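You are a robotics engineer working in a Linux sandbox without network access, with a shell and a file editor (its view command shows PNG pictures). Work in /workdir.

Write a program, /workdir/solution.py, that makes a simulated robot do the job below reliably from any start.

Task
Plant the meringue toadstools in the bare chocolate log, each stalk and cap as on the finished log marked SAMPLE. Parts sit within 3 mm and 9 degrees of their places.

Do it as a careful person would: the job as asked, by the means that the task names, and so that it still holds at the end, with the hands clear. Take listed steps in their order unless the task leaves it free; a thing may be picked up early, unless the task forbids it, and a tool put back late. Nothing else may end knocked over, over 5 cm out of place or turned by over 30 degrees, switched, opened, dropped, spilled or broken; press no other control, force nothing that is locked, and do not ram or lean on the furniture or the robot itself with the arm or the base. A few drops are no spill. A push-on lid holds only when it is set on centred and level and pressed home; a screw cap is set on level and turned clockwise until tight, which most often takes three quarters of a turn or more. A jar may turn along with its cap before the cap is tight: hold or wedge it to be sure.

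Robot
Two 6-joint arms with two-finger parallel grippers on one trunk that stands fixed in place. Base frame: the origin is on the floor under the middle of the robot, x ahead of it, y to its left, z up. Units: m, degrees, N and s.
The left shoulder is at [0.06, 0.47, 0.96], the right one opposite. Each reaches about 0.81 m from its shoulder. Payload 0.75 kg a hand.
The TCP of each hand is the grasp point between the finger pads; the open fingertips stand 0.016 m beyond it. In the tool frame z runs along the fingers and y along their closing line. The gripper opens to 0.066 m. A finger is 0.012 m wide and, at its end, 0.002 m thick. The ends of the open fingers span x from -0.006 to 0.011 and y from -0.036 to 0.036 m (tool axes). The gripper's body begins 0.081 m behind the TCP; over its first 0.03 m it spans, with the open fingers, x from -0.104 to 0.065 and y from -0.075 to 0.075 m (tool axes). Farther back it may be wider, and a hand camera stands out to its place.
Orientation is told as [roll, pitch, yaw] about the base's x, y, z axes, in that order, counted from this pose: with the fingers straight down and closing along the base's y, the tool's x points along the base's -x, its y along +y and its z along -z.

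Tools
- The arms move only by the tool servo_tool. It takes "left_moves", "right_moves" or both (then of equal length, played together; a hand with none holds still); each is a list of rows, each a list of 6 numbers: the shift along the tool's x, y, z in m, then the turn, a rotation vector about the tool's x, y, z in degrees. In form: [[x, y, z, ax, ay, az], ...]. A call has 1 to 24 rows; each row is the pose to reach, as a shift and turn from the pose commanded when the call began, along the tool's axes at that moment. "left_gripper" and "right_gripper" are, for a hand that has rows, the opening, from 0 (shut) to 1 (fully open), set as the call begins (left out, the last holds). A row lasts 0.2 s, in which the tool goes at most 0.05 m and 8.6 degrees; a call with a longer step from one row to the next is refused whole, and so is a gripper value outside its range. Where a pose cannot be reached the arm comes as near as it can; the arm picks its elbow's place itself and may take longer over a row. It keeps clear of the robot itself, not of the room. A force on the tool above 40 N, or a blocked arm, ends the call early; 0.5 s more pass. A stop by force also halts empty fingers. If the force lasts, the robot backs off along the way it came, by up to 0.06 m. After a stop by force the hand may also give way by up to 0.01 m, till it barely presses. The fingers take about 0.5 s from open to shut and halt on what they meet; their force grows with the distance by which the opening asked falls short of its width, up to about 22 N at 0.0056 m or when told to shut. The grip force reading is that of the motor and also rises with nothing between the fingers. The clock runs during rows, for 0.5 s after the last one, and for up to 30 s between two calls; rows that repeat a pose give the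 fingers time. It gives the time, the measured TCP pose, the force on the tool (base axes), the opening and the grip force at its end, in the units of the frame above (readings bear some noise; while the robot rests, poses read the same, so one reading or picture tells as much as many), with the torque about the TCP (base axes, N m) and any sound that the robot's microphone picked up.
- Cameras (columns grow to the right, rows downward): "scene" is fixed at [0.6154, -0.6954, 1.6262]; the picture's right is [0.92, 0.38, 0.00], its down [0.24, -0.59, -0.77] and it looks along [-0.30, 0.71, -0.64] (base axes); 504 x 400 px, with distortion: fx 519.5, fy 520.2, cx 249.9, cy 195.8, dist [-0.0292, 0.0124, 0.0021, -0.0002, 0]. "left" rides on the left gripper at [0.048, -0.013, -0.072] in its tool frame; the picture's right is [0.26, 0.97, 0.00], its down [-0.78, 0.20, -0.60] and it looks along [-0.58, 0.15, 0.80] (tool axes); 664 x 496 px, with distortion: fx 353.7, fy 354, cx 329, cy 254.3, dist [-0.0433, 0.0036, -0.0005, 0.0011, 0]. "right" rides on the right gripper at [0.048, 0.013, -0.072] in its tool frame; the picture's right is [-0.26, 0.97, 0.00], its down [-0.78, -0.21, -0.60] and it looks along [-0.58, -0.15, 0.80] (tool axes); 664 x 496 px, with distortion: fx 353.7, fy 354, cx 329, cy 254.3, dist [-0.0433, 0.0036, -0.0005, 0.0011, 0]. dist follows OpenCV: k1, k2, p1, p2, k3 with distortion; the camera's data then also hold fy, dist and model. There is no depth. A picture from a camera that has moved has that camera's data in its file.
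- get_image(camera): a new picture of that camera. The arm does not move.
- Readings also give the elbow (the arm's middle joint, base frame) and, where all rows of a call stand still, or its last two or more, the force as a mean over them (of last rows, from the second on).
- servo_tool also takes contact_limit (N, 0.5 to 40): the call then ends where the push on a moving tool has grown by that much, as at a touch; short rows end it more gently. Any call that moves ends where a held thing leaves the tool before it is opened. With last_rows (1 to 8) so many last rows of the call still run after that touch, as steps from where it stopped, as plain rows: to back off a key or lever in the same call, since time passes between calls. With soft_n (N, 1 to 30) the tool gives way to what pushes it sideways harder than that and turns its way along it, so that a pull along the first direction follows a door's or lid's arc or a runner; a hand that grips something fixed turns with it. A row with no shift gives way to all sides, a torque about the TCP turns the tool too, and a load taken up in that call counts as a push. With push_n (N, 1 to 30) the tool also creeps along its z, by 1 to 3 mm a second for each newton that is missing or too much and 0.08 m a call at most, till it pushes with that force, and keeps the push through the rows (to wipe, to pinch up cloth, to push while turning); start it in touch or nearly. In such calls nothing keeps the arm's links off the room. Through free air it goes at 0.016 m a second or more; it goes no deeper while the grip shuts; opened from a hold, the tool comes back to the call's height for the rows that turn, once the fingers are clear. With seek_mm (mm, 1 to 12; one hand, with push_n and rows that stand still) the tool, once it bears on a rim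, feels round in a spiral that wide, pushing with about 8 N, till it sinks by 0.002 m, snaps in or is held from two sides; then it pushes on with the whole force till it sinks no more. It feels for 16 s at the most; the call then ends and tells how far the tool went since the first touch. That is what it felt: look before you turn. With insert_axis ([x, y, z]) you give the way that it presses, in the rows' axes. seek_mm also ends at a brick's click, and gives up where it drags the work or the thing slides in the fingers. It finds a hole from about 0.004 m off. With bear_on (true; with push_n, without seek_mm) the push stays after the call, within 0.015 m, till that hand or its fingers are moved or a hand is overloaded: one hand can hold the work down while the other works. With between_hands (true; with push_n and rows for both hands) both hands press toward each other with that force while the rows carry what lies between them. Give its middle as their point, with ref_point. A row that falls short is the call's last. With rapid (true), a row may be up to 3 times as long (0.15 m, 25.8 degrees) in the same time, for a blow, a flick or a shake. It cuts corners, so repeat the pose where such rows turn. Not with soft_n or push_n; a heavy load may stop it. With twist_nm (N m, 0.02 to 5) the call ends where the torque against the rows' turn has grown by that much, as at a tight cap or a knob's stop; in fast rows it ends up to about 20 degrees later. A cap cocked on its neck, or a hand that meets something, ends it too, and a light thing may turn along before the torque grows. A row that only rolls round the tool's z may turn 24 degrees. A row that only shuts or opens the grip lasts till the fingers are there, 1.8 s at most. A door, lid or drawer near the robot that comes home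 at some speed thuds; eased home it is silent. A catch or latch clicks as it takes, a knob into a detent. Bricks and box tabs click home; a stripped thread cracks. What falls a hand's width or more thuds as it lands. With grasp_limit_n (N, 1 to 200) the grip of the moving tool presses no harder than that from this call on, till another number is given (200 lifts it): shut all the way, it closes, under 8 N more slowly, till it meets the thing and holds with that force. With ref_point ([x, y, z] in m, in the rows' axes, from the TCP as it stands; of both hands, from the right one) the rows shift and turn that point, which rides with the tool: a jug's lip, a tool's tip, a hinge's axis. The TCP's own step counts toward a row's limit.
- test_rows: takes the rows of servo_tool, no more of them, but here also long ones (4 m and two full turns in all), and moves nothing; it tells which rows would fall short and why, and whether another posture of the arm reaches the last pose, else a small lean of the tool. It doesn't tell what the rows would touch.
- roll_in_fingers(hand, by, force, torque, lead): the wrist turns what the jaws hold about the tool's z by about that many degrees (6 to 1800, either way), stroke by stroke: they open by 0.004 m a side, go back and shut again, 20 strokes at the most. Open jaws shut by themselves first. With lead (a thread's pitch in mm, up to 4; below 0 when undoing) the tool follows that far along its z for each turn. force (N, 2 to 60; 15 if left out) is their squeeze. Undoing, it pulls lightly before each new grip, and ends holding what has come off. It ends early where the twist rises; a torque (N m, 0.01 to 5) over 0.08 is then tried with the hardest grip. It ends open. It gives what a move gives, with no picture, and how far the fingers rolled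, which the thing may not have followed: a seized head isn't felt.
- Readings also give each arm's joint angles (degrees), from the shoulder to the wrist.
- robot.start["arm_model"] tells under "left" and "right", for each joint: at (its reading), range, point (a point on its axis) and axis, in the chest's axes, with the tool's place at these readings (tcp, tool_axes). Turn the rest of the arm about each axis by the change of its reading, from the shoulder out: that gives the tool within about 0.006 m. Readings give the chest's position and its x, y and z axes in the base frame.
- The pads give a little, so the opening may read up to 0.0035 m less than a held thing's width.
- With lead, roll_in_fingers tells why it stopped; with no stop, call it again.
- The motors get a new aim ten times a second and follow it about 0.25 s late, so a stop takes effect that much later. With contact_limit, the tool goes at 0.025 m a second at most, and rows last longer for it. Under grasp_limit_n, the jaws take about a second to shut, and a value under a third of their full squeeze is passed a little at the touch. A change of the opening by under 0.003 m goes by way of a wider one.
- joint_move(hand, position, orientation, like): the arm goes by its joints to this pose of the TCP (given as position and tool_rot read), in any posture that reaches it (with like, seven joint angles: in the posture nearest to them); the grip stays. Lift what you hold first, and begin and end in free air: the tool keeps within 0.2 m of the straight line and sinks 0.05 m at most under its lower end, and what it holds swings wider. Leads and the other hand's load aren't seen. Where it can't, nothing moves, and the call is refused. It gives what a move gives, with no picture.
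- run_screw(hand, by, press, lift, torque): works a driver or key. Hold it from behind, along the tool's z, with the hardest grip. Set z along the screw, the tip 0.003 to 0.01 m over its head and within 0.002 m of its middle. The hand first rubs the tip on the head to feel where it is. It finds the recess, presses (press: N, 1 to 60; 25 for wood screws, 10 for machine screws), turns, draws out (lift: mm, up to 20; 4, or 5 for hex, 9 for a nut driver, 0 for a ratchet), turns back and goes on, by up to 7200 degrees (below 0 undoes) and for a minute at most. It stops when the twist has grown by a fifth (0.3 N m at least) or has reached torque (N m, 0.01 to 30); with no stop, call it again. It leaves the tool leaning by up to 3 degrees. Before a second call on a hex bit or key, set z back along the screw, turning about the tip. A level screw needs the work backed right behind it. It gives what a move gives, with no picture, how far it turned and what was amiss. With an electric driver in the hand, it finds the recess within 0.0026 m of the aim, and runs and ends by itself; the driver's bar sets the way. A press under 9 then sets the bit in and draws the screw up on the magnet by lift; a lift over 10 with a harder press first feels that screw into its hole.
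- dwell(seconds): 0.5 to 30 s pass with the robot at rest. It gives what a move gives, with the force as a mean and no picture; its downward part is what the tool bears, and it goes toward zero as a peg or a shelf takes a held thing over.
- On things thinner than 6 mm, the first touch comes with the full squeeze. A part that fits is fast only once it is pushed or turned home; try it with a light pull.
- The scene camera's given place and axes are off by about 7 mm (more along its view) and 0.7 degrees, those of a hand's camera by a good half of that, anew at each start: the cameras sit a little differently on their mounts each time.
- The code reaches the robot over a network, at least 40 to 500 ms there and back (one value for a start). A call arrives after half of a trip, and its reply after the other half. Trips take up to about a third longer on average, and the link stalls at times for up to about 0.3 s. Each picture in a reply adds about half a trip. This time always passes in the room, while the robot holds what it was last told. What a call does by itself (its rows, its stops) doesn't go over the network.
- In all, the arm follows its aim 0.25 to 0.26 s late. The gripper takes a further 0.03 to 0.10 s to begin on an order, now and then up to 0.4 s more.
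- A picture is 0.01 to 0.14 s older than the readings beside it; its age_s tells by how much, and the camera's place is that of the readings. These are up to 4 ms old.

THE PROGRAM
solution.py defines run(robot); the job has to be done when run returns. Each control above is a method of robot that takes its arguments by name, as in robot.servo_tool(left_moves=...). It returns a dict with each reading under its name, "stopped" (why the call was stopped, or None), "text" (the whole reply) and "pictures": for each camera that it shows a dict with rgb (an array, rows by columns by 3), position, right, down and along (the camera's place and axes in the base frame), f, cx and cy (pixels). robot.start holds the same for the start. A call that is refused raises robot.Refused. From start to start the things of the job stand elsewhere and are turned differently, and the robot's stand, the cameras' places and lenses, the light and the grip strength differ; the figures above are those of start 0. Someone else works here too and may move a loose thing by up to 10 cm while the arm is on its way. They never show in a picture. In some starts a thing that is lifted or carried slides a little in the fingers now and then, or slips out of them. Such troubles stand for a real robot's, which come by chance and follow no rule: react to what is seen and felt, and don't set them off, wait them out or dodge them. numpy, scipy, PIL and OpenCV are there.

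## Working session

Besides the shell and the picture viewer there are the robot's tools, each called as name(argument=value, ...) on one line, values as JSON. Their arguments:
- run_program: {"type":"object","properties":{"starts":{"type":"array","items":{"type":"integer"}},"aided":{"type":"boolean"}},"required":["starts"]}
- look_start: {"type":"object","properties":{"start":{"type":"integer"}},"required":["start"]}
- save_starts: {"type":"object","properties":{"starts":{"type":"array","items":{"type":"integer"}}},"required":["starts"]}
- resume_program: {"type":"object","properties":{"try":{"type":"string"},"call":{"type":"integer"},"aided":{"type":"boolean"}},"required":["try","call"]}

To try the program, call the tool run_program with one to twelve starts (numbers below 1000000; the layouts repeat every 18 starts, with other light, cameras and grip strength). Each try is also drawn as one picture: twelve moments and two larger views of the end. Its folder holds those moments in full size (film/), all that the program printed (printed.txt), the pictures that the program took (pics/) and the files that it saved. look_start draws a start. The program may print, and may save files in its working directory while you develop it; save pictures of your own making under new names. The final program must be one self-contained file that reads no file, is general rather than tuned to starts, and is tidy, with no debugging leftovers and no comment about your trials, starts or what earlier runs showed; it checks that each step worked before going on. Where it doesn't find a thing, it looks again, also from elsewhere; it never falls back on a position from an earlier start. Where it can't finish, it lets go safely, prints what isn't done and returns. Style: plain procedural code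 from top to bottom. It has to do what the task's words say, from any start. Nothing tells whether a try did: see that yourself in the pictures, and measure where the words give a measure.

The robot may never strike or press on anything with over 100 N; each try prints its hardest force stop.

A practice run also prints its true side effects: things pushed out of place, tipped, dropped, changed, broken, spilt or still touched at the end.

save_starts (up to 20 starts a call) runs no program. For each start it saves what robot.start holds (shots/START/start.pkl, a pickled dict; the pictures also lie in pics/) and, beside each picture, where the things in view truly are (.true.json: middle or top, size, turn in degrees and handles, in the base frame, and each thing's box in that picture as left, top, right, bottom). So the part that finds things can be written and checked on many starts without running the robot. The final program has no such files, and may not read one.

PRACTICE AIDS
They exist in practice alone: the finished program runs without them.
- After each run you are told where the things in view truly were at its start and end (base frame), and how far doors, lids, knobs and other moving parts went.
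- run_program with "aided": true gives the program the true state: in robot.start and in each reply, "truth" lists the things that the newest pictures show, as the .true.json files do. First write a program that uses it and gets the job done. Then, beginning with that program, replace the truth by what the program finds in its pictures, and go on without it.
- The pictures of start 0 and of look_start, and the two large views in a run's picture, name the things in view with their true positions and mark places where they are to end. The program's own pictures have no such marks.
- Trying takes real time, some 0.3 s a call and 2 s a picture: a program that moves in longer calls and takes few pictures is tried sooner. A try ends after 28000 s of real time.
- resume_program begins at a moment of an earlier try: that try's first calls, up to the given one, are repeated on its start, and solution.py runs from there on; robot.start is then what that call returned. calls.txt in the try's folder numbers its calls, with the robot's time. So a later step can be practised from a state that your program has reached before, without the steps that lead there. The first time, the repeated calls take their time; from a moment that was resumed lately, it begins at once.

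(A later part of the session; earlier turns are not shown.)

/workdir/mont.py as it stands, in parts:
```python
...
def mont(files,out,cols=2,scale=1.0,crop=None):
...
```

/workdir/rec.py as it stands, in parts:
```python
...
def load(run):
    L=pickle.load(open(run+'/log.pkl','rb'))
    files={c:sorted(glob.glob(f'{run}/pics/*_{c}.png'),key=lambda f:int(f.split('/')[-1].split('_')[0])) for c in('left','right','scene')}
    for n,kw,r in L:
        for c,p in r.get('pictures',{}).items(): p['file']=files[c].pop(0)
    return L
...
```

```bash
cd /workdir; cat parts/10_base.py parts/20_arm.py
```

```text
"""Plant the meringue toadstools in the bare chocolate log as on the SAMPLE log.

The hands survey the table, calibrate themselves on those pictures and read the sample. Then every
stalk and every cap is found, picked, measured in the fingers, set in its place and checked.
Lengths are in metres, poses are 4x4 matrices in the base frame.
"""
import cv2
import numpy as np
from scipy import ndimage, sparse
from scipy.sparse.csgraph import connected_components
from scipy.spatial.transform import Rotation

HANDS = ("left", "right")
UP = np.array([0.0, 0.0, 1.0])
FINGERS_DOWN = np.diag([-1.0, 1.0, -1.0])
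JOINTS = [0, 1, 3, 4, 5, 6]     # the third of the seven listed joints is fixed
FULL_OPENING = 0.066
STRETCH = 0.597                 # farthest useful distance from shoulder to wrist


# ---------------------------------------------------------------- geometry

def turn(vector):
    return cv2.Rodrigues(np.asarray(vector, float))[0]


def turn_of(matrix):
    return Rotation.from_matrix(matrix[:3, :3]).as_rotvec()


def pose(rotation=np.eye(3), place=(0, 0, 0)):
    result = np.eye(4)
    result[:3, :3], result[:3, 3] = rotation, place
    return result


def inverse(a):
    return pose(a[:3, :3].T, -a[:3, :3].T @ a[:3, 3])


def apply(a, points):
    return np.asarray(points) @ a[:3, :3].T + a[:3, 3]


def nudged(a, step):
    """The pose shifted by step[:3] and turned about its own origin by step[3:], in the outer axes."""
    return pose(turn(step[3:6]) @ a[:3, :3], a[:3, 3] + step[:3])


def shifted(a, shift):
    return pose(a[:3, :3], a[:3, 3] + shift)


def gap(a, b):
    """The step that takes pose a to pose b."""
    return np.r_[b[:3, 3] - a[:3, 3], turn_of(b[:3, :3] @ a[:3, :3].T)]


def length(v):
    return np.linalg.norm(v, axis=-1)


def unit(v):
    return v / np.maximum(length(v), 1e-12)[..., None]


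def cross_matrix(v):
    return np.cross(np.eye(3), np.asarray(v)[..., None, :])


def swing(a, b):
    """The shortest rotation that takes direction a to direction b."""
    axis = np.cross(a, b)
    return turn(unit(axis) * np.arctan2(length(axis), a @ b))


def lean(a):
    """Degrees between a pose's z axis and the vertical."""
    return np.degrees(np.arccos(np.clip(a[2, 2], -1, 1)))


def hand_axes(heading, tilt, spin=0.0):
    """Tool axes with the fingers tilted from straight down toward the heading (degrees)."""
    heading, tilt, spin = np.radians([heading, tilt, spin])
    return turn([0, 0, heading]) @ turn([0, -tilt, 0]) @ FINGERS_DOWN @ turn([0, 0, spin])


# ---------------------------------------------------------------- arms

# By how many degrees a motor's aim has to lead its joint: sag, friction, and their change per metre
# of reach. These are first guesses; every move refines them.
LEAD_GUESS = [[0, 0.12, 0, 0], [-0.85, 0.9, -2.5, 0], [-0.2, 0.45, 0, 0],
              [0, 0.2, 0, 0], [0, 0.3, 0, 0], [0, 0.15, 0, 0]]
LEAD_DOUBT = [[0.2, 0.08, 0.2, 0.1], [0.5, 0.25, 2, 1], [0.4, 0.2, 2, 0.5],
              [0.4, 0.12, 0.3, 0.1], [0.3, 0.15, 1, 0.3], [0.3, 0.1, 0.2, 0.1]]


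def make_arm(start, hand):
    """An arm's model. 'errors' holds joint offsets (6), camera mount error (6) and link sag (2)."""
    model = start["arm_model"][hand]
    chest = np.array(start["chest position"])
    tool = pose(Rotation.from_matrix(np.transpose(model["tool_axes"])).as_matrix(), model["tcp"] + chest)
    arm = {"hand": hand, "zero": np.radians(model["at"])[JOINTS], "range": np.radians(model["range"])[JOINTS],
           "points": np.array(model["point"])[JOINTS] + chest, "axes": unit(np.array(model["axis"])[JOINTS]),
           "tool": tool, "errors": np.zeros(14), "opening": FULL_OPENING}
    arm["shoulder"] = arm["points"][1]
    arm["hand_length"] = length(arm["points"][4] - tool[:3, 3])
    arm["mount"] = inverse(tool) @ given_camera(start["pictures"][hand])
    arm["tool_in_camera"] = inverse(arm["mount"])
    arm["aim"] = arm["zero"].copy()
    arm["lead"] = np.radians(LEAD_GUESS)
    arm["lead_doubt"] = np.array([np.diag(np.radians(row) ** 2) for row in LEAD_DOUBT])
    note_readings(arm, start)
    return arm


def chain(arm, q):
    """The tool's pose by the motors' angles, with the joints' axes and points."""
    total, axes, points = np.eye(4), [], []
    for axis, point, angle in zip(arm["axes"], arm["points"], q - arm["zero"]):
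        axes.append(total[:3, :3] @ axis)
        points.append(apply(total, point))
        rotation = turn(axis * angle)
        total = total @ pose(rotation, point - rotation @ point)
    return total @ arm["tool"], np.array(axes), np.array(points)


def true_camera(arm, q, errors=None):
    errors = arm["errors"] if errors is None else errors
    points = chain(arm, q)[2]
    levers = length((points[4] - points[1:3])[:, :2])
    sag = np.r_[0, errors[12:] * levers, 0, 0, 0]
    return chain(arm, q + errors[:6] + sag)[0] @ arm["mount"] @ nudged(np.eye(4), errors[6:12])


def true_tool(arm, q=None):
    return true_camera(arm, arm["q"] if q is None else q) @ arm["tool_in_camera"]


def joints_for(arm, goal, q, calibrated=True):
    """Motor angles near q that bring the tool to the goal, or None."""
    q = q.copy()
    for _ in range(40):
        tool, axes, points = chain(arm, q)
        miss = gap(true_tool(arm, q) if calibrated else tool, goal)
        if length(miss) < 2e-5:
            return q
        jacobian = np.r_[np.cross(axes, tool[:3, 3] - points).T, axes.T]
        step = np.linalg.solve(jacobian.T @ jacobian + 1e-6 * np.eye(6), jacobian.T @ miss)
        q += step / max(1, np.abs(step).max() / 0.3)
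        q[2] = max(q[2], 0.21)
    return None


def posture_for(arm, goal):
    """Motor angles for the goal with the elbow up and the wrist bent down, well within their ranges."""
    if stretch(arm, goal) > STRETCH + 0.002:
        return None
    wrist = goal[:3, 3] - arm["hand_length"] * goal[:3, 2]
    waist = np.radians(bearing(arm, wrist)) * arm["axes"][0, 2]
    q = joints_for(arm, goal, np.array([waist, 0.4, 1.2, 0, 1.1, 0]))
    if q is None or q[4] < 0.25 or (q < arm["range"][:, 0] + 0.06).any() or (q > arm["range"][:, 1] - 0.06).any():
        return None
    return q


def bearing(arm, place):
    return np.degrees(np.arctan2(place[1] - arm["shoulder"][1], place[0] - arm["shoulder"][0]))


def stretch(arm, goal):
    return length(goal[..., :3, 3] - arm["hand_length"] * goal[..., :3, 2] - arm["shoulder"])


def within_reach(arm, goal, limit=STRETCH - 0.007):
    """The goal, drawn level toward the shoulder as far as needed."""
    wrist = goal[:3, 3] - arm["hand_length"] * goal[:3, 2] - arm["shoulder"]
    excess = length(wrist[:2]) - np.sqrt(limit ** 2 - wrist[2] ** 2)
    return shifted(goal, -max(excess, 0) * np.r_[unit(wrist[:2]), 0])


def note_readings(arm, reply):
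    hand = arm["hand"]
    axes = Rotation.from_euler("xyz", reply[hand + "_tool_rot"], degrees=True).as_matrix() @ FINGERS_DOWN
    read = np.radians(reply[hand + "_joint angles"])[JOINTS]
    exact = joints_for(arm, pose(axes, reply[hand + "_position"]), read, calibrated=False)
    arm["q"] = read if exact is None else exact
    arm["opening"] = reply[hand + "_grip_width"]
    arm["force"] = np.array(reply[hand + "_contact_force"])


def lead_terms(arm, q, way):
    reach = length((chain(arm, q)[2][4] - arm["shoulder"])[:2]) - 0.45
    return np.c_[np.ones(6), way, np.full(6, reach), way * reach]


def learn_lead(arm, way, travelled):
    """Kalman step: a joint that was driven one way rests at that edge of its friction band."""
    terms = lead_terms(arm, arm["q"], way)
    stuck = travelled * way < np.radians(0.03)
    seen = arm["aim"] - arm["q"] + stuck * way * np.radians(0.06)
    for j in np.flatnonzero(way):
        doubt = arm["lead_doubt"][j]
        doubt[0, 0] += np.radians(0.04 + min(0.2, 0.4 * length(travelled))) ** 2
        doubt[1, 1] += np.radians(0.02) ** 2
        gain = doubt @ terms[j] / (terms[j] @ doubt @ terms[j] + np.radians(0.1) ** 2)
        arm["lead"][j] += gain * np.clip(seen[j] - terms[j] @ arm["lead"][j], -0.02, 0.02)
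        doubt -= np.outer(gain, terms[j] @ doubt)


def send(robot, arm, aims, **options):
    """Send motor aims as rows; returns why the robot stopped, if it did."""
    poses = [chain(arm, arm["aim"])[0]]
    kept = []
    for before, after in zip([arm["aim"], *aims], aims):
        step = gap(poses[-1], chain(arm, after)[0])
        pieces = int(max(length(step[:3]) / 0.04, length(step[3:]) / 0.125)) + 1
        kept += [before + (after - before) * (k + 1) / pieces for k in range(pieces)]
        poses += [chain(arm, q)[0] for q in kept[-pieces:]]
    for first in range(0, len(kept), 24):
        steps = [inverse(poses[first]) @ p for p in poses[first + 1:first + 25]]
        rows = [np.r_[s[:3, 3], np.degrees(turn_of(s))].tolist() for s in steps]
        reply = robot.servo_tool(**{arm["hand"] + "_moves": rows}, **options)
        note_readings(arm, reply)
        arm["aim"] = kept[first + len(rows) - 1]
        if reply["stopped"]:
            print(arm["hand"], "arm stopped:", reply["stopped"])
            arm["aim"] = arm["q"] + (lead_terms(arm, arm["q"], np.zeros(6)) * arm["lead"]).sum(1)
            arm["lead_doubt"][:, 0, 0] += np.radians(0.5) ** 2
            return reply["stopped"]
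    return None


def follow(robot, arm, path, learn=True, **options):
    """Run through a path of motor angles, each joint led by what its sag and friction need."""
    begin = arm["q"].copy()
    anchor, way, aims = begin.copy(), np.zeros(6), []
    for q in path:
        moved = np.abs(q - anchor) > np.radians(0.025)
        way[moved], anchor[moved] = np.sign(q - anchor)[moved], q[moved]
        lead = (lead_terms(arm, q, way) * arm["lead"]).sum(1)
        aims.append(np.where(way == 0, arm["aim"], q + lead))
    stopped = send(robot, arm, aims + aims[-1:] * 2, **options)
    if learn and not stopped:
        learn_lead(arm, way, arm["q"] - begin)
    return stopped


def eased(distance, step):
    """Fractions of a way, in rows of about that step, slowing toward both ends."""
    count = int(1.5 * distance / step) + 2
    s = np.arange(1, count + 1) / count
    return s * s * (3 - 2 * s)


def sweep_to(arm, q_from, q_to):
    span = gap(chain(arm, q_from)[0], chain(arm, q_to)[0])
    distance = max(length(span[:3]), 0.3 * np.abs(q_to - q_from).max())
    return [q_from + (q_to - q_from) * s for s in eased(distance, 0.036)]


def line_to(arm, goal, step=0.012):
    """Motor angles along a straight line of the true tool, as far as the arm reaches."""
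    here, path = true_tool(arm), [arm["q"]]
    span = gap(here, goal)
    for s in eased(max(length(span[:3]), step * length(span[3:]) / 0.08), step):
        q = joints_for(arm, within_reach(arm, nudged(here, s * span), STRETCH + 0.004), path[-1])
        path.append(path[-1] if q is None else q)
    return path[1:]


def settle(robot, arm, goal, across=0.0006, along=0.0012, tries=8):
    """Trim the tool onto the goal, mostly with the finer wrist joints."""
    weights = 1 / np.array([0.0002, 0.0002, 0.0004, 0.012, 0.012, 0.02])
    reluctance = np.diag(1 / np.radians([0.25, 0.5, 0.5, 1, 1, 1]))
    for _ in range(tries):
        miss = gap(true_tool(arm), goal)
        if length(miss[:2]) < across and abs(miss[2]) < along and length(miss[3:]) < 0.025:
            return True
        tool, axes, points = chain(arm, arm["q"])
        jacobian = np.r_[np.cross(axes, tool[:3, 3] - points).T, axes.T] * weights[:, None]
        free = np.ones(6, bool)
        for _ in range(2):
            step = np.zeros(6)
            step[free] = np.linalg.lstsq(np.r_[jacobian, reluctance][:, free], np.r_[miss * weights, np.zeros(6)])[0]
            free = np.abs(step) > np.radians(0.05)
        if follow(robot, arm, [arm["q"] + step / 2, arm["q"] + step]):
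            return False
    return length(gap(true_tool(arm), goal)[:2]) < 2 * across
```

```bash
cd /workdir; cat parts/30_cam.py parts/35_finger.py parts/40_calib.py parts/70_survey.py rec.py mont.py plot.py
```

```text
# ---------------------------------------------------------------- pictures

def given_camera(picture):
    axes = np.c_[picture["right"], picture["down"], picture["along"]]
    return pose(Rotation.from_matrix(axes).as_matrix(), picture["position"])


def take_view(robot, arm):
    picture = robot.get_image(camera=arm["hand"])["pictures"][arm["hand"]]
    q = joints_for(arm, given_camera(picture) @ inverse(arm["mount"]), arm["q"], calibrated=False)
    q = arm["q"] if q is None else q
    return {"arm": arm, "q": q, "camera": true_camera(arm, q), "opening": arm["opening"], "rgb": picture["rgb"],
            "focal": np.array([picture["f"], picture["fy"]]), "centre": np.array([picture["cx"], picture["cy"]]),
            "dist": np.array(picture["dist"], float)}


def project(view, points):
    local = apply(inverse(view["camera"]), points)
    x, y = np.moveaxis(local[..., :2] / np.maximum(local[..., 2:], 1e-3), -1, 0)
    k1, k2, p1, p2, k3 = view["dist"]
    r = np.minimum(x * x + y * y, 3.0)
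    gain = 1 + r * (k1 + r * (k2 + r * k3))
    bent = np.stack([x * gain + 2 * p1 * x * y + p2 * (r + 2 * x * x),
                     y * gain + p1 * (r + 2 * y * y) + 2 * p2 * x * y], -1)
    return bent * view["focal"] + view["centre"]


def rays(view, pixels):
    """Directions in the camera's axes, scaled to z = 1."""
    bent = (np.asarray(pixels, float).reshape(-1, 1, 2) - view["centre"]) / view["focal"]
    flat = cv2.undistortPoints(bent, np.eye(3), view["dist"]).reshape(-1, 2)
    return np.c_[flat, np.ones(len(flat))]


def on_plane(view, pixels, height):
    ways = rays(view, pixels) @ view["camera"][:3, :3].T
    eye = view["camera"][:3, 3]
    return eye + ways * (height - eye[2]) / np.minimum(ways[:, 2:], -1e-3)


def sample(image, pixels, outside=0):
    grid = np.clip(pixels, -1e4, 1e4).astype(np.float32).reshape(-1, pixels.shape[-2], 2)
    values = cv2.remap(image, grid, None, cv2.INTER_LINEAR, borderValue=(outside,) * 3)
    return values.reshape(pixels.shape[:-1] + image.shape[2:])


def finger_mask(view, margin=0.0):
    m = cv2.imread("/workdir/v/mask_%s.png" % view["arm"]["hand"], 0)
    return (cv2.dilate(m, np.ones((41, 41))) > 0).astype(np.uint8)


# ---------------------------------------------------------------- self-calibration

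ERROR_SPREAD = np.r_[np.radians([0.7, 0.7, 0.7, 2.5, 2.5, 2.5]), [0.005] * 3, np.radians([0.5] * 3), np.radians([1.5] * 2)]
VIEW_SPREAD = np.r_[[0.0004] * 3, np.radians([0.05] * 3)]


def features(view):
    if "features" not in view:
        green = view["rgb"][..., 1] / np.percentile(view["rgb"][..., 1], 98)
        grey = np.clip(235 * green ** 0.6, 0, 255).astype(np.uint8)
        free = 1 - finger_mask(view, margin=0.008)
        spots, words = cv2.SIFT_create(2000, contrastThreshold=0.012).detectAndCompute(grey, free)
        pixels = np.array([s.pt for s in spots]) - 0.25
        view["features"] = rays(view, pixels), np.sqrt(words / words.sum(1, keepdims=True))
    return view["features"]


def matches(a, b):
    (rays_a, words_a), (rays_b, words_b) = features(a), features(b)
    likeness = words_a @ words_b.T
    rows, best, back = np.arange(len(words_a)), likeness.argmax(1), likeness.argmax(0)
    first = 1 - likeness[rows, best]
    likeness[rows, best] = 0
    keep = (first < 0.64 * (1 - likeness.max(1))) & (back[best] == rows)
    i, j = rows[keep], best[keep]
    if len(i) >= 20:
        fits = cv2.findEssentialMat(rays_a[i, :2], rays_b[j, :2], np.eye(3), cv2.RANSAC, 0.999, 0.003, 300)[1]
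        if fits is not None and fits.sum() >= 15:
            return i[fits[:, 0] > 0], j[fits[:, 0] > 0]
    return i[:0], j[:0]


def tracks(views):
    """Sightings of common points: which view, which point, and the ray."""
    firsts = np.cumsum([0] + [len(features(v)[0]) for v in views])
    links = [np.zeros((0, 2), int)]
    for a, view in enumerate(views):
        for b in range(a):
            if view["camera"][:3, 2] @ views[b]["camera"][:3, 2] > 0.3:
                i, j = matches(view, views[b])
                links.append(np.c_[i + firsts[a], j + firsts[b]])
    links = np.vstack(links)
    graph = sparse.coo_matrix((np.ones(len(links)), links.T), shape=(firsts[-1],) * 2)
    label = connected_components(graph, directed=False)[1]
    seer = np.repeat(np.arange(len(views)), np.diff(firsts))
    seers = np.bincount(np.unique(np.c_[label, seer], axis=0)[:, 0])
    keep = ((seers >= 2) & (seers >= 0.75 * np.bincount(label)))[label]
    return seer[keep], np.unique(label[keep], return_inverse=True)[1], np.vstack([features(v)[0] for v in views])[keep]


def block_rows(blocks, columns, width):
    """Sparse matrix whose k-th pair of rows holds blocks[k] in block column columns[k]."""
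    shape = (2 * len(blocks), width * blocks.shape[2])
    return sparse.bsr_matrix((blocks, columns, np.arange(len(blocks) + 1)), shape=shape).tocsr()


def calibrate(arms, views):
    """Bundle adjustment of both arms' errors on the views; returns the points that were seen well."""
    seer, point, ray = tracks(views)
    count, points_count = len(views), point.max() + 1
    cameras = np.array([v["camera"] for v in views])
    ways = unit(np.einsum("nij,nj->ni", cameras[seer, :3, :3], ray))
    ranges = np.where(ways[:, 2] < -0.15, 0.28 / np.maximum(-ways[:, 2], 0.15), 1.5)
    points = np.zeros((points_count, 3))
    np.add.at(points, point, cameras[seer, :3, 3] + ranges[:, None] * ways)
    points /= np.bincount(point)[:, None]

    coupling = np.c_[np.zeros((6 * count, 28)), np.eye(6 * count)]
    for k, view in enumerate(views):
        arm, first = view["arm"], 14 * HANDS.index(view["arm"]["hand"])
        here = true_camera(arm, view["q"])
        for e, change in enumerate(np.eye(14) * 1e-4):
            coupling[6 * k:6 * k + 6, first + e] = gap(here, true_camera(arm, view["q"], arm["errors"] + change)) / 1e-4
    stiffness = 1 / np.r_[ERROR_SPREAD, ERROR_SPREAD, np.tile(VIEW_SPREAD, count)] ** 2
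    state = np.r_[arms["left"]["errors"], arms["right"]["errors"], np.zeros(6 * count)]

    for stage, scale in enumerate([30] * 4 + [12] * 4 + [5] * 4 + [2] * 4 + [0.8] * 8):
        for k, hand in enumerate(HANDS):
            arms[hand]["errors"] = state[14 * k:14 * k + 14].copy()
        for view, offset in zip(views, state[28:].reshape(-1, 6)):
            view["camera"] = nudged(true_camera(view["arm"], view["q"]), offset)
        cameras = np.array([v["camera"] for v in views])[seer]
        reach = points[point] - cameras[:, :3, 3]
        local = np.einsum("nji,nj->ni", cameras[:, :3, :3], reach)
        depth = np.maximum(local[:, 2:], 0.03)
        focal = views[0]["focal"][0]
        miss = focal * (local[:, :2] / depth - ray[:, :2])
        weight = (local[:, 2] > 0.03) / np.hypot(1, length(miss) / scale) / max(0.5, scale / 3)
        slope = np.concatenate([np.broadcast_to(np.eye(2), (len(ray), 2, 2)), -(local[:, :2] / depth)[..., None]], 2)
        by_point = (focal * weight / depth[:, 0])[:, None, None] * slope @ cameras[:, :3, :3].transpose(0, 2, 1)
        by_camera = block_rows(np.concatenate([-by_point, by_point @ cross_matrix(reach)], 2), seer, count)
        normal = np.zeros((points_count, 3, 3))
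        np.add.at(normal, point, by_point.transpose(0, 2, 1) @ by_point)
        spread = np.linalg.inv(normal + np.eye(3) * (10 + 1e-6 * np.trace(normal, axis1=1, axis2=2))[:, None, None])
        solve_points = sparse.bsr_matrix((spread, np.arange(points_count), np.arange(points_count + 1))).tocsr()
        by_point = block_rows(by_point, point, points_count)
        residual, mixed = (miss * weight[:, None]).ravel(), by_camera.T @ by_point
        reduced = (by_camera.T @ by_camera - mixed @ solve_points @ mixed.T).toarray()
        pull = by_camera.T @ residual - mixed @ (solve_points @ (by_point.T @ residual))
        step = -np.linalg.solve(coupling.T @ reduced @ coupling + np.diag(stiffness), coupling.T @ pull + stiffness * state)
        state = state + step
        points -= (solve_points @ (by_point.T @ residual + mixed.T @ (coupling @ step))).reshape(-1, 3)

    good = length(miss) < 1.2
    print("calibration: %.0f%% of %d sightings fit, views off the model by %.1f mm"
          % (100 * good.mean(), len(good), 1000 * length(state[28:].reshape(-1, 6)[:, :3]).mean()))
    sure = (np.bincount(point, good) >= 3) & (np.trace(spread, axis1=1, axis2=2) < 0.004 ** 2)
    return points[sure]


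# ---------------------------------------------------------------- survey

# For the left hand, mirrored for the right: x, y, z, heading, tilt.
SURVEY = [(0.26, 0.44, 1.16, 10, -8), (0.42, 0.44, 1.13, 0, 0), (0.40, 0.38, 1.14, -85, 0), (0.44, 0.28, 1.09, -10, 22),
          (0.42, 0.20, 1.12, -35, 5), (0.34, 0.18, 1.12, 45, 0), (0.25, 0.16, 1.15, 0, -5), (0.30, 0.08, 1.08, -50, 22),
          (0.40, 0.12, 1.12, -85, 15), (0.47, 0.12, 1.08, -40, 36)]
PARKING = (0.27, 0.52, 1.17, 0, 0)


def station(arm, x, y, z, heading, tilt):
    side = np.sign(arm["shoulder"][1])
    return within_reach(arm, pose(hand_axes(side * heading, tilt), [x, side * y, z]))


def sweep(robot, arm, goal, **options):
    q = posture_for(arm, goal)
    return "out of reach" if q is None else follow(robot, arm, sweep_to(arm, arm["q"], q), **options)


def survey(robot, arms):
    views = []
    sweep(robot, arms["right"], station(arms["right"], *PARKING))
    for arm in arms.values():
        for place in SURVEY:
            sweep(robot, arm, station(arm, *place))
            views.append(take_view(robot, arm))
        sweep(robot, arm, station(arm, *PARKING))
    return views


"""dev only: records calls; replays them."""
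import pickle,copy,glob,numpy as np
from PIL import Image
class Rec:
    def __init__(s,robot):
        s.r=robot;s.start=robot.start;s.Refused=robot.Refused;s.log=[('start',{},s.strip(robot.start))];s.last=robot.start
    def strip(s,r):
        r=dict(r);r['pictures']={k:{a:b for a,b in v.items() if a!='rgb'} for k,v in r.get('pictures',{}).items()};return r
    def __getattr__(s,n):
        def f(**kw):
            try: r=getattr(s.r,n)(**kw)
            except s.r.Refused as e:
                s.log.append((n,kw,{'refused':str(e)}));raise
            s.log.append((n,kw,s.strip(r)));s.last=r;return r
        return f
    def save(s): pickle.dump(s.log,open('log.pkl','wb'))
def load(run):
    L=pickle.load(open(run+'/log.pkl','rb'))
    files={c:sorted(glob.glob(f'{run}/pics/*_{c}.png'),key=lambda f:int(f.split('/')[-1].split('_')[0])) for c in('left','right','scene')}
    for n,kw,r in L:
        for c,p in r.get('pictures',{}).items(): p['file']=files[c].pop(0)
    return L
def withrgb(r):
    r=dict(r);r['pictures']={c:dict(p,rgb=np.array(Image.open(p['file']).convert('RGB'))) for c,p in r.get('pictures',{}).items()};return r
class End(BaseException):pass
class Replay:
    class Refused(Exception):pass
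    def __init__(s,run):
        s.L=load(run);s.i=1;s.start=withrgb(s.L[0][2]);s.last=s.start
    def __getattr__(s,n):
        def f(**kw):
            if s.i>=len(s.L): raise End('end of log')
            m,k,r=s.L[s.i]
            if m!=n or (n=='get_image' and k!=kw): raise End(f'diverged at call {s.i}: {n} vs {m}')
            s.i+=1
            if 'refused' in r: raise s.Refused(r['refused'])
            s.last=withrgb(r);return s.last
        return f
import sys
from PIL import Image, ImageDraw
def mont(files,out,cols=2,scale=1.0,crop=None):
    ims=[Image.open(f).convert('RGB') if isinstance(f,str) else Image.fromarray(f) for f in files]
    if crop: ims=[i.crop(crop) for i in ims]
    ims=[i.resize((int(i.width*scale),int(i.height*scale)),Image.LANCZOS) for i in ims]
    w=max(i.width for i in ims);h=max(i.height for i in ims)
    W=Image.new('RGB',(w*cols,h*((len(ims)+cols-1)//cols)))
    for k,i in enumerate(ims):
        W.paste(i,((k%cols)*w,(k//cols)*h))
        ImageDraw.Draw(W).text(((k%cols)*w+3,(k//cols)*h+2),files[k].split('/')[-1] if isinstance(files[k],str) else str(k),fill=(0,255,0))
    W.save(out)
if __name__=='__main__':
    mont(sys.argv[4:],sys.argv[1],int(sys.argv[2]),float(sys.argv[3]))
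import numpy as np,cv2
def scat(x,y,c=None,title='',W=300,H=220):
    im=np.full((H,W,3),255,'uint8'); x=np.array(x,float);y=np.array(y,float)
    x0,x1,y0,y1=x.min(),x.max()+1e-9,y.min(),y.max()+1e-9
    f=lambda a,b:(int(35+(a-x0)/(x1-x0)*(W-45)),int(H-18-(b-y0)/(y1-y0)*(H-36)))
    if x0<0<x1: cv2.line(im,f(0,y0),f(0,y1),(200,200,200))
    if y0<0<y1: cv2.line(im,f(x0,0),f(x1,0),(200,200,200))
    c=np.zeros(len(x)) if c is None else np.array(c,float); c=(c-c.min())/(np.ptp(c)+1e-9)
    for a,b,k in zip(x,y,c): cv2.circle(im,f(a,b),2,(int(255*k),int(150*(1-abs(2*k-1))),int(255*(1-k))),-1)
    for t,p in((title,(60,11)),('%.3g'%y1,(0,22)),('%.3g'%y0,(0,H-18)),('%.3g'%x0,(30,H-3)),('%.3g'%x1,(W-40,H-3))): cv2.putText(im,t,p,0,0.38,(0,0,0))
    return im
def grid(ims,cols,out='v/a.png'):
    while len(ims)%cols: ims.append(ims[0]*0)
    cv2.imwrite(out,np.vstack([np.hstack(ims[i:i+cols]) for i in range(0,len(ims),cols)])[...,::-1])
```

```bash
cd /workdir; cat > an9.py <<'E'
import pickle,sys; from dev import *; from mont import mont
V=pickle.load(open('runs/008_start0/views.pkl','rb'))
mont([v['rgb'] for v in V[20:26]],'v/a.png',3,0.9)
mont([v['rgb'] for v in V[27:39]],'v/b.png',4,0.75)
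mont([v['rgb'] for v in V[46:58]],'v/c.png',4,0.75)
mont([v['rgb'] for v in V[58:61]],'v/d.png',3,1)
E
python3 an9.py; cat truths.txt | head -40
```

```text
== 0 [0.3163, 0.2735, 1.1226] [0.3007, -0.47, 1.1585] [0.0001, -0.0001, 0.96] [ 0.6154 -0.6954  1.6262]
   marble meringue board            [0.331, 0.074, 0.904] [0.36, 0.125, 0.008] -86.0 0 True 
   brown food colour bottle         [0.596, -0.463, 0.932] [0.025, 0.025, 0.064] -90.0 0 False 
   red toadstool cap                [0.372, 0.222, 0.917] [0.044, 0.043, 0.019] -54.0 0 True 
   yellow toadstool cap             [0.343, -0.181, 0.909] [0.036, 0.035, 0.019] 54.0 0 True 
   brown toadstool cap              [0.617, 0.106, 0.909] [0.04, 0.039, 0.019] -134.0 0 True 
   red toadstool cap                [0.285, 0.078, 0.917] [0.044, 0.043, 0.019] -123.0 0 True 
   yellow toadstool cap             [0.293, 0.219, 0.917] [0.036, 0.035, 0.019] 70.0 0 True 
   brown food colour cap            [0.596, -0.463, 0.965] [0.019, 0.019, 0.026] -90.0 0 False 
   squirrel lid                     [0.688, -0.344, 1.018] [0.167, 0.142, 0.12] -90.0 0 True 
   bare chocolate log               [0.49, 0.11, 0.918] [0.28, 0.11, 0.036] -90.0 0 True 
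   finished toadstool log           [0.5, 0.44, 0.941] [0.28, 0.11, 0.083] -90.0 0 True 
   tall toadstool stalk             [0.442, -0.139, 0.925] [0.018, 0.018, 0.05] 86.0 0 True 
   short toadstool stalk            [0.397, 0.3, 0.918] [0.018, 0.018, 0.036] -73.0 0 True 
   tall toadstool stalk             [0.314, 0.023, 0.933] [0.018, 0.018, 0.05] -62.0 0 True 
   short toadstool stalk            [0.458, -0.084, 0.918] [0.018, 0.018, 0.036] 35.0 0 True 
   tall toadstool stalk             [0.435, -0.048, 0.908] [0.018, 0.018, 0.05] 98.0 94 True 
== 1 [0.2642, 0.1209, 1.1207] [0.2737, -0.095, 1.1206] [-0.0002, -0.0002, 0.9599] [ 0.8973 -0.4305  2.0237]
   marble meringue board            [0.335, -0.01, 0.904] [0.36, 0.125, 0.008] -90.0 0 True 
   red toadstool cap                [0.513, -0.225, 0.909] [0.044, 0.043, 0.019] 160.0 0 True 
   yellow toadstool cap             [0.358, -0.031, 0.917] [0.036, 0.035, 0.019] -162.0 0 True 
   brown toadstool cap              [0.364, 0.071, 0.917] [0.04, 0.039, 0.019] 76.0 0 True 
   red toadstool cap                [0.295, 0.307, 0.909] [0.044, 0.043, 0.019] 129.0 0 True 
   yellow toadstool cap             [0.396, 0.213, 0.909] [0.036, 0.035, 0.019] 160.0 0 True 
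   bare chocolate log               [0.49, 0.01, 0.918] [0.28, 0.11, 0.036] -90.0 0 True 
   finished toadstool log           [0.5, 0.34, 0.941] [0.28, 0.11, 0.083] -90.0 0 True 
   tall toadstool stalk             [0.321, -0.232, 0.925] [0.018, 0.018, 0.05] 131.0 0 True 
   short toadstool stalk            [0.246, -0.006, 0.918] [0.018, 0.018, 0.036] -119.0 0 True 
   tall toadstool stalk             [0.33, 0.235, 0.925] [0.018, 0.018, 0.05] 153.0 0 True 
   short toadstool stalk            [0.588, 0.012, 0.918] [0.018, 0.018, 0.036] -37.0 0 True 
   tall toadstool stalk             [0.3, -0.102, 0.933] [0.018, 0.018, 0.05] 158.0 0 True 
== 2 [0.3458, 0.3046, 1.1219] [0.3006, -0.47, 1.158] [0.0001, -0.0001, 0.9602] [ 0.8973 -0.0716  1.839 ]
   marble meringue board            [0.385, 0.09, 0.904] [0.36, 0.125, 0.008] -90.0 0 True 
   brown food colour bottle         [0.646, -0.463, 0.932] [0.025, 0.025, 0.064] -90.0 0 True 
   red toadstool cap                [0.326, 0.094, 0.917] [0.044, 0.043, 0.019] -105.0 0 True 
   yellow toadstool cap             [0.429, 0.111, 0.917] [0.036, 0.035, 0.019] 160.0 0 True 
   brown toadstool cap              [0.411, 0.405, 0.909] [0.04, 0.039, 0.019] -11.0 0 True 
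   red toadstool cap                [0.443, 0.254, 0.917] [0.044, 0.043, 0.019] -23.0 0 True 
   yellow toadstool cap             [0.325, -0.033, 0.917] [0.036, 0.035, 0.019] 143.0 0 True 
   brown food colour cap            [0.646, -0.463, 0.965] [0.019, 0.019, 0.026] -90.0 0 True 
```

View /workdir/v/a.png

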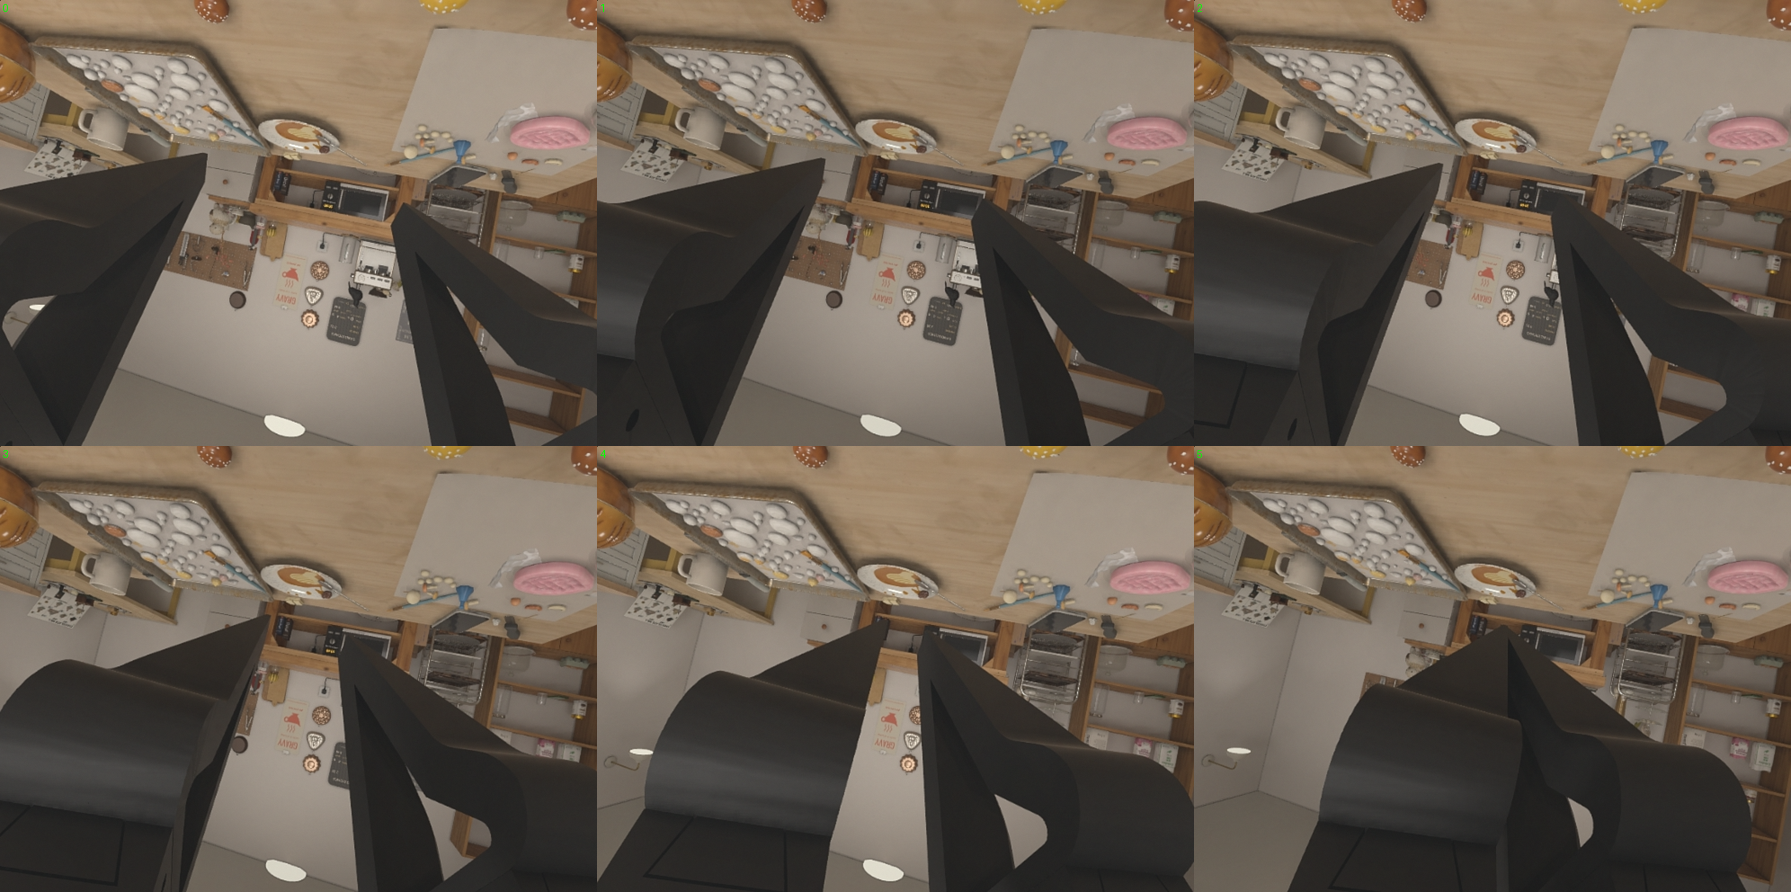

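View /workdir/v/b.png

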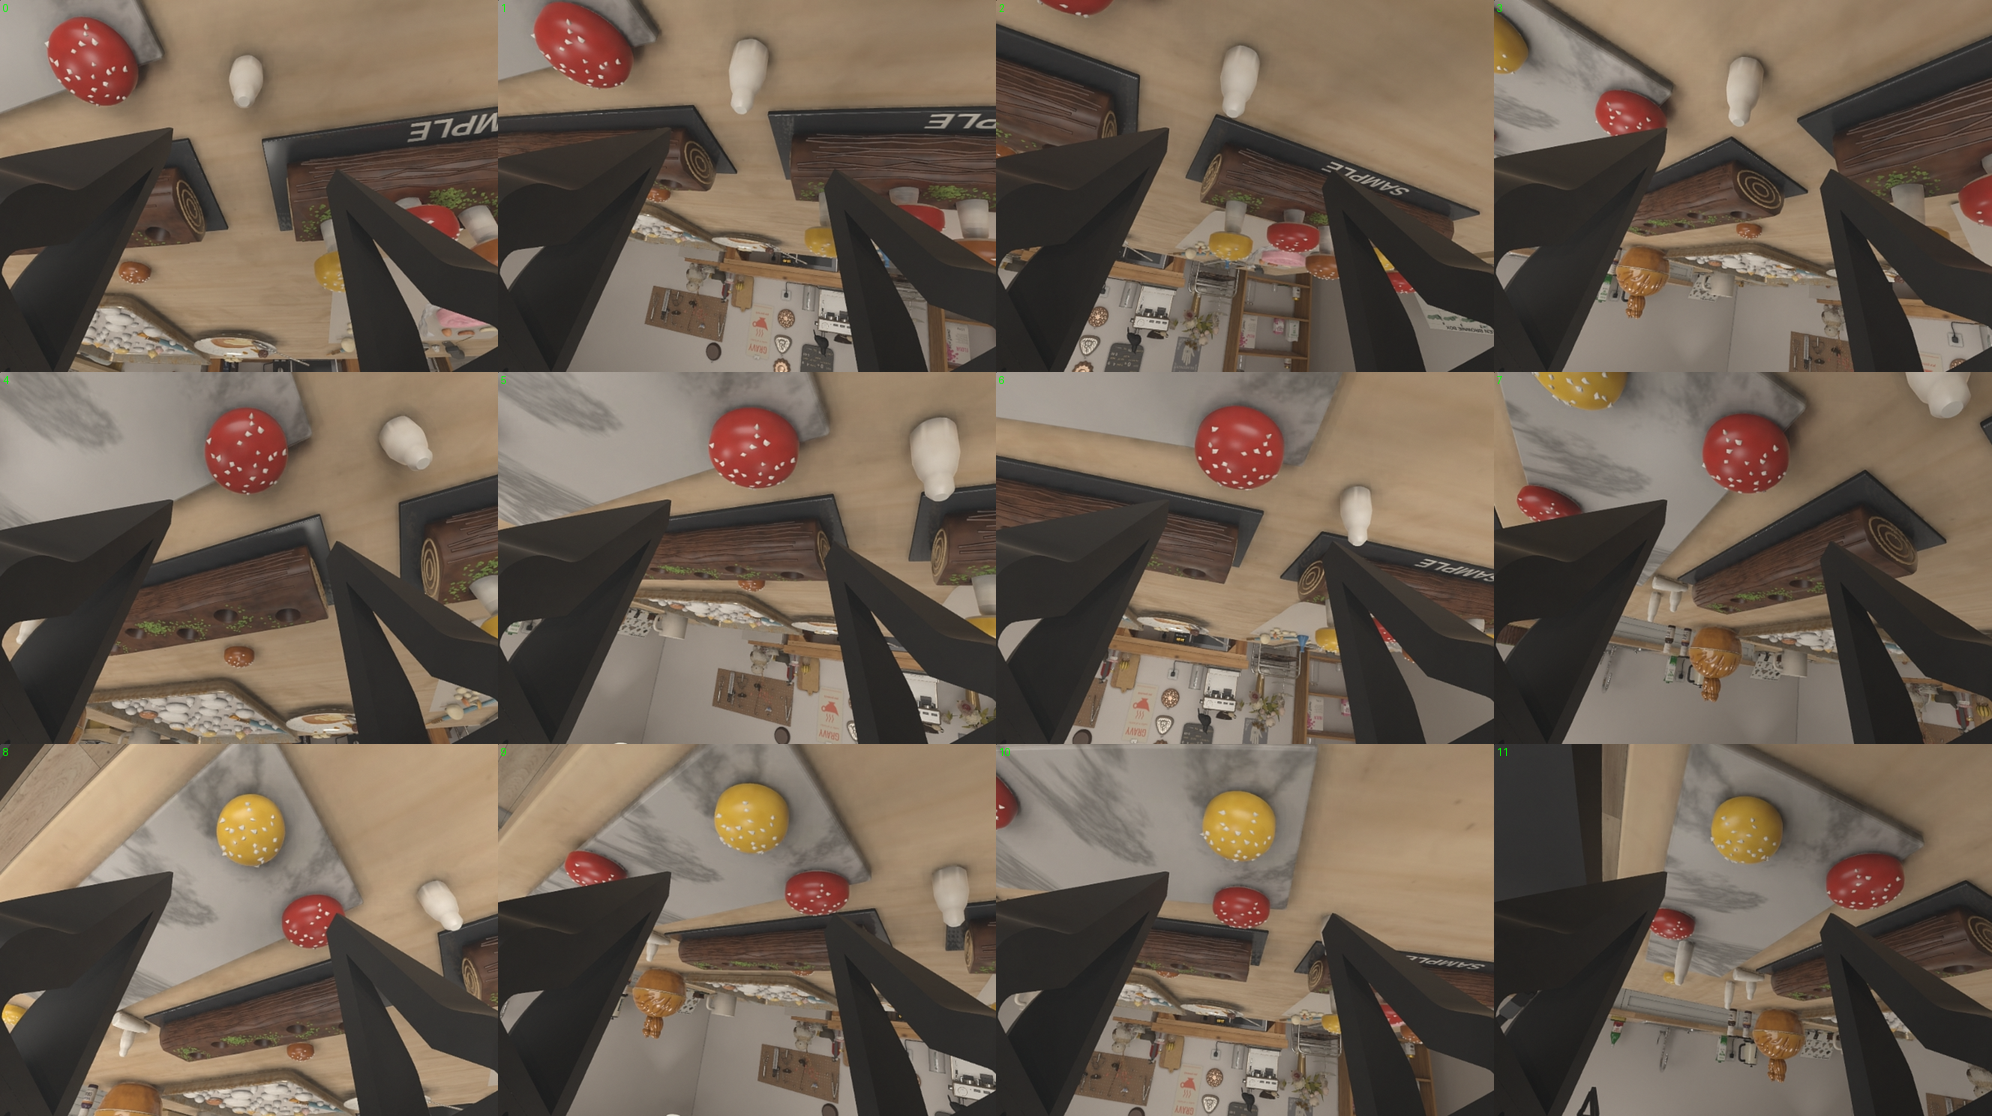

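View /workdir/v/d.png

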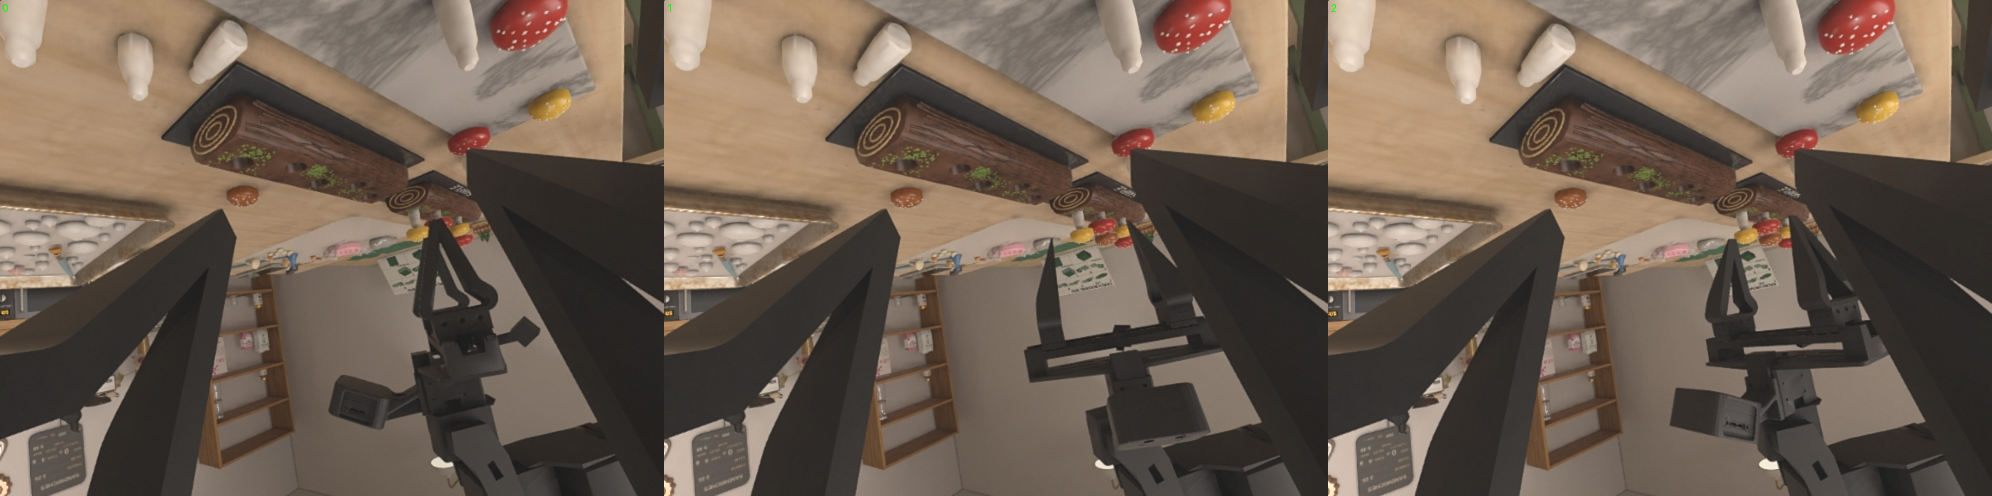

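```bash
cd /workdir; cat > an9.py <<'E'
import pickle,sys; from dev import *; from mont import mont
V=pickle.load(open('runs/008_start0/views.pkl','rb'))
def br(v): return np.clip(255*(v['rgb']/255.)**0.55*1.25,0,255).astype('uint8')
def gridded(im,s,x0=0,y0=0):
    im=cv2.resize(im,None,fx=s,fy=s,interpolation=cv2.INTER_CUBIC)
    for x in range(0,700,50):
        cv2.line(im,(int((x-x0+.5)*s),0),(int((x-x0+.5)*s),12),(0,0,255)); cv2.putText(im,str(x),(int((x-x0)*s)+2,22),0,0.4,(0,0,255))
        for y in range(0,500,50): cv2.circle(im,(int((x-x0+.5)*s),int((y-y0+.5)*s)),2,(255,0,0),-1)
    for y in range(0,500,50): cv2.putText(im,str(y),(2,int((y-y0)*s)),0,0.4,(0,0,255))
    return im
mont([gridded(br(V[k])[130:],1.5,0,130) for k in (20,22,23,25)],'v/a.png',2,1)
mont([br(V[k])[190:496,300:560] for k in (58,59,60)],'v/b.png',3,2.5)
print(V[20]['arm']['mount'],V[20]['focal'],V[20]['centre'])
E
python3 an9.py
```

```text
[[ 2.54875487e-01 -7.75855759e-01 -5.77136317e-01  4.78936310e-02]
 [ 9.66973873e-01  2.04574302e-01  1.52022640e-01 -1.30909952e-02]
 [ 1.19618133e-04 -5.96822584e-01  8.02373223e-01 -7.29158142e-02]
 [ 0.00000000e+00  0.00000000e+00  0.00000000e+00  1.00000000e+00]] [353.7 354. ] [329.  254.3]
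```

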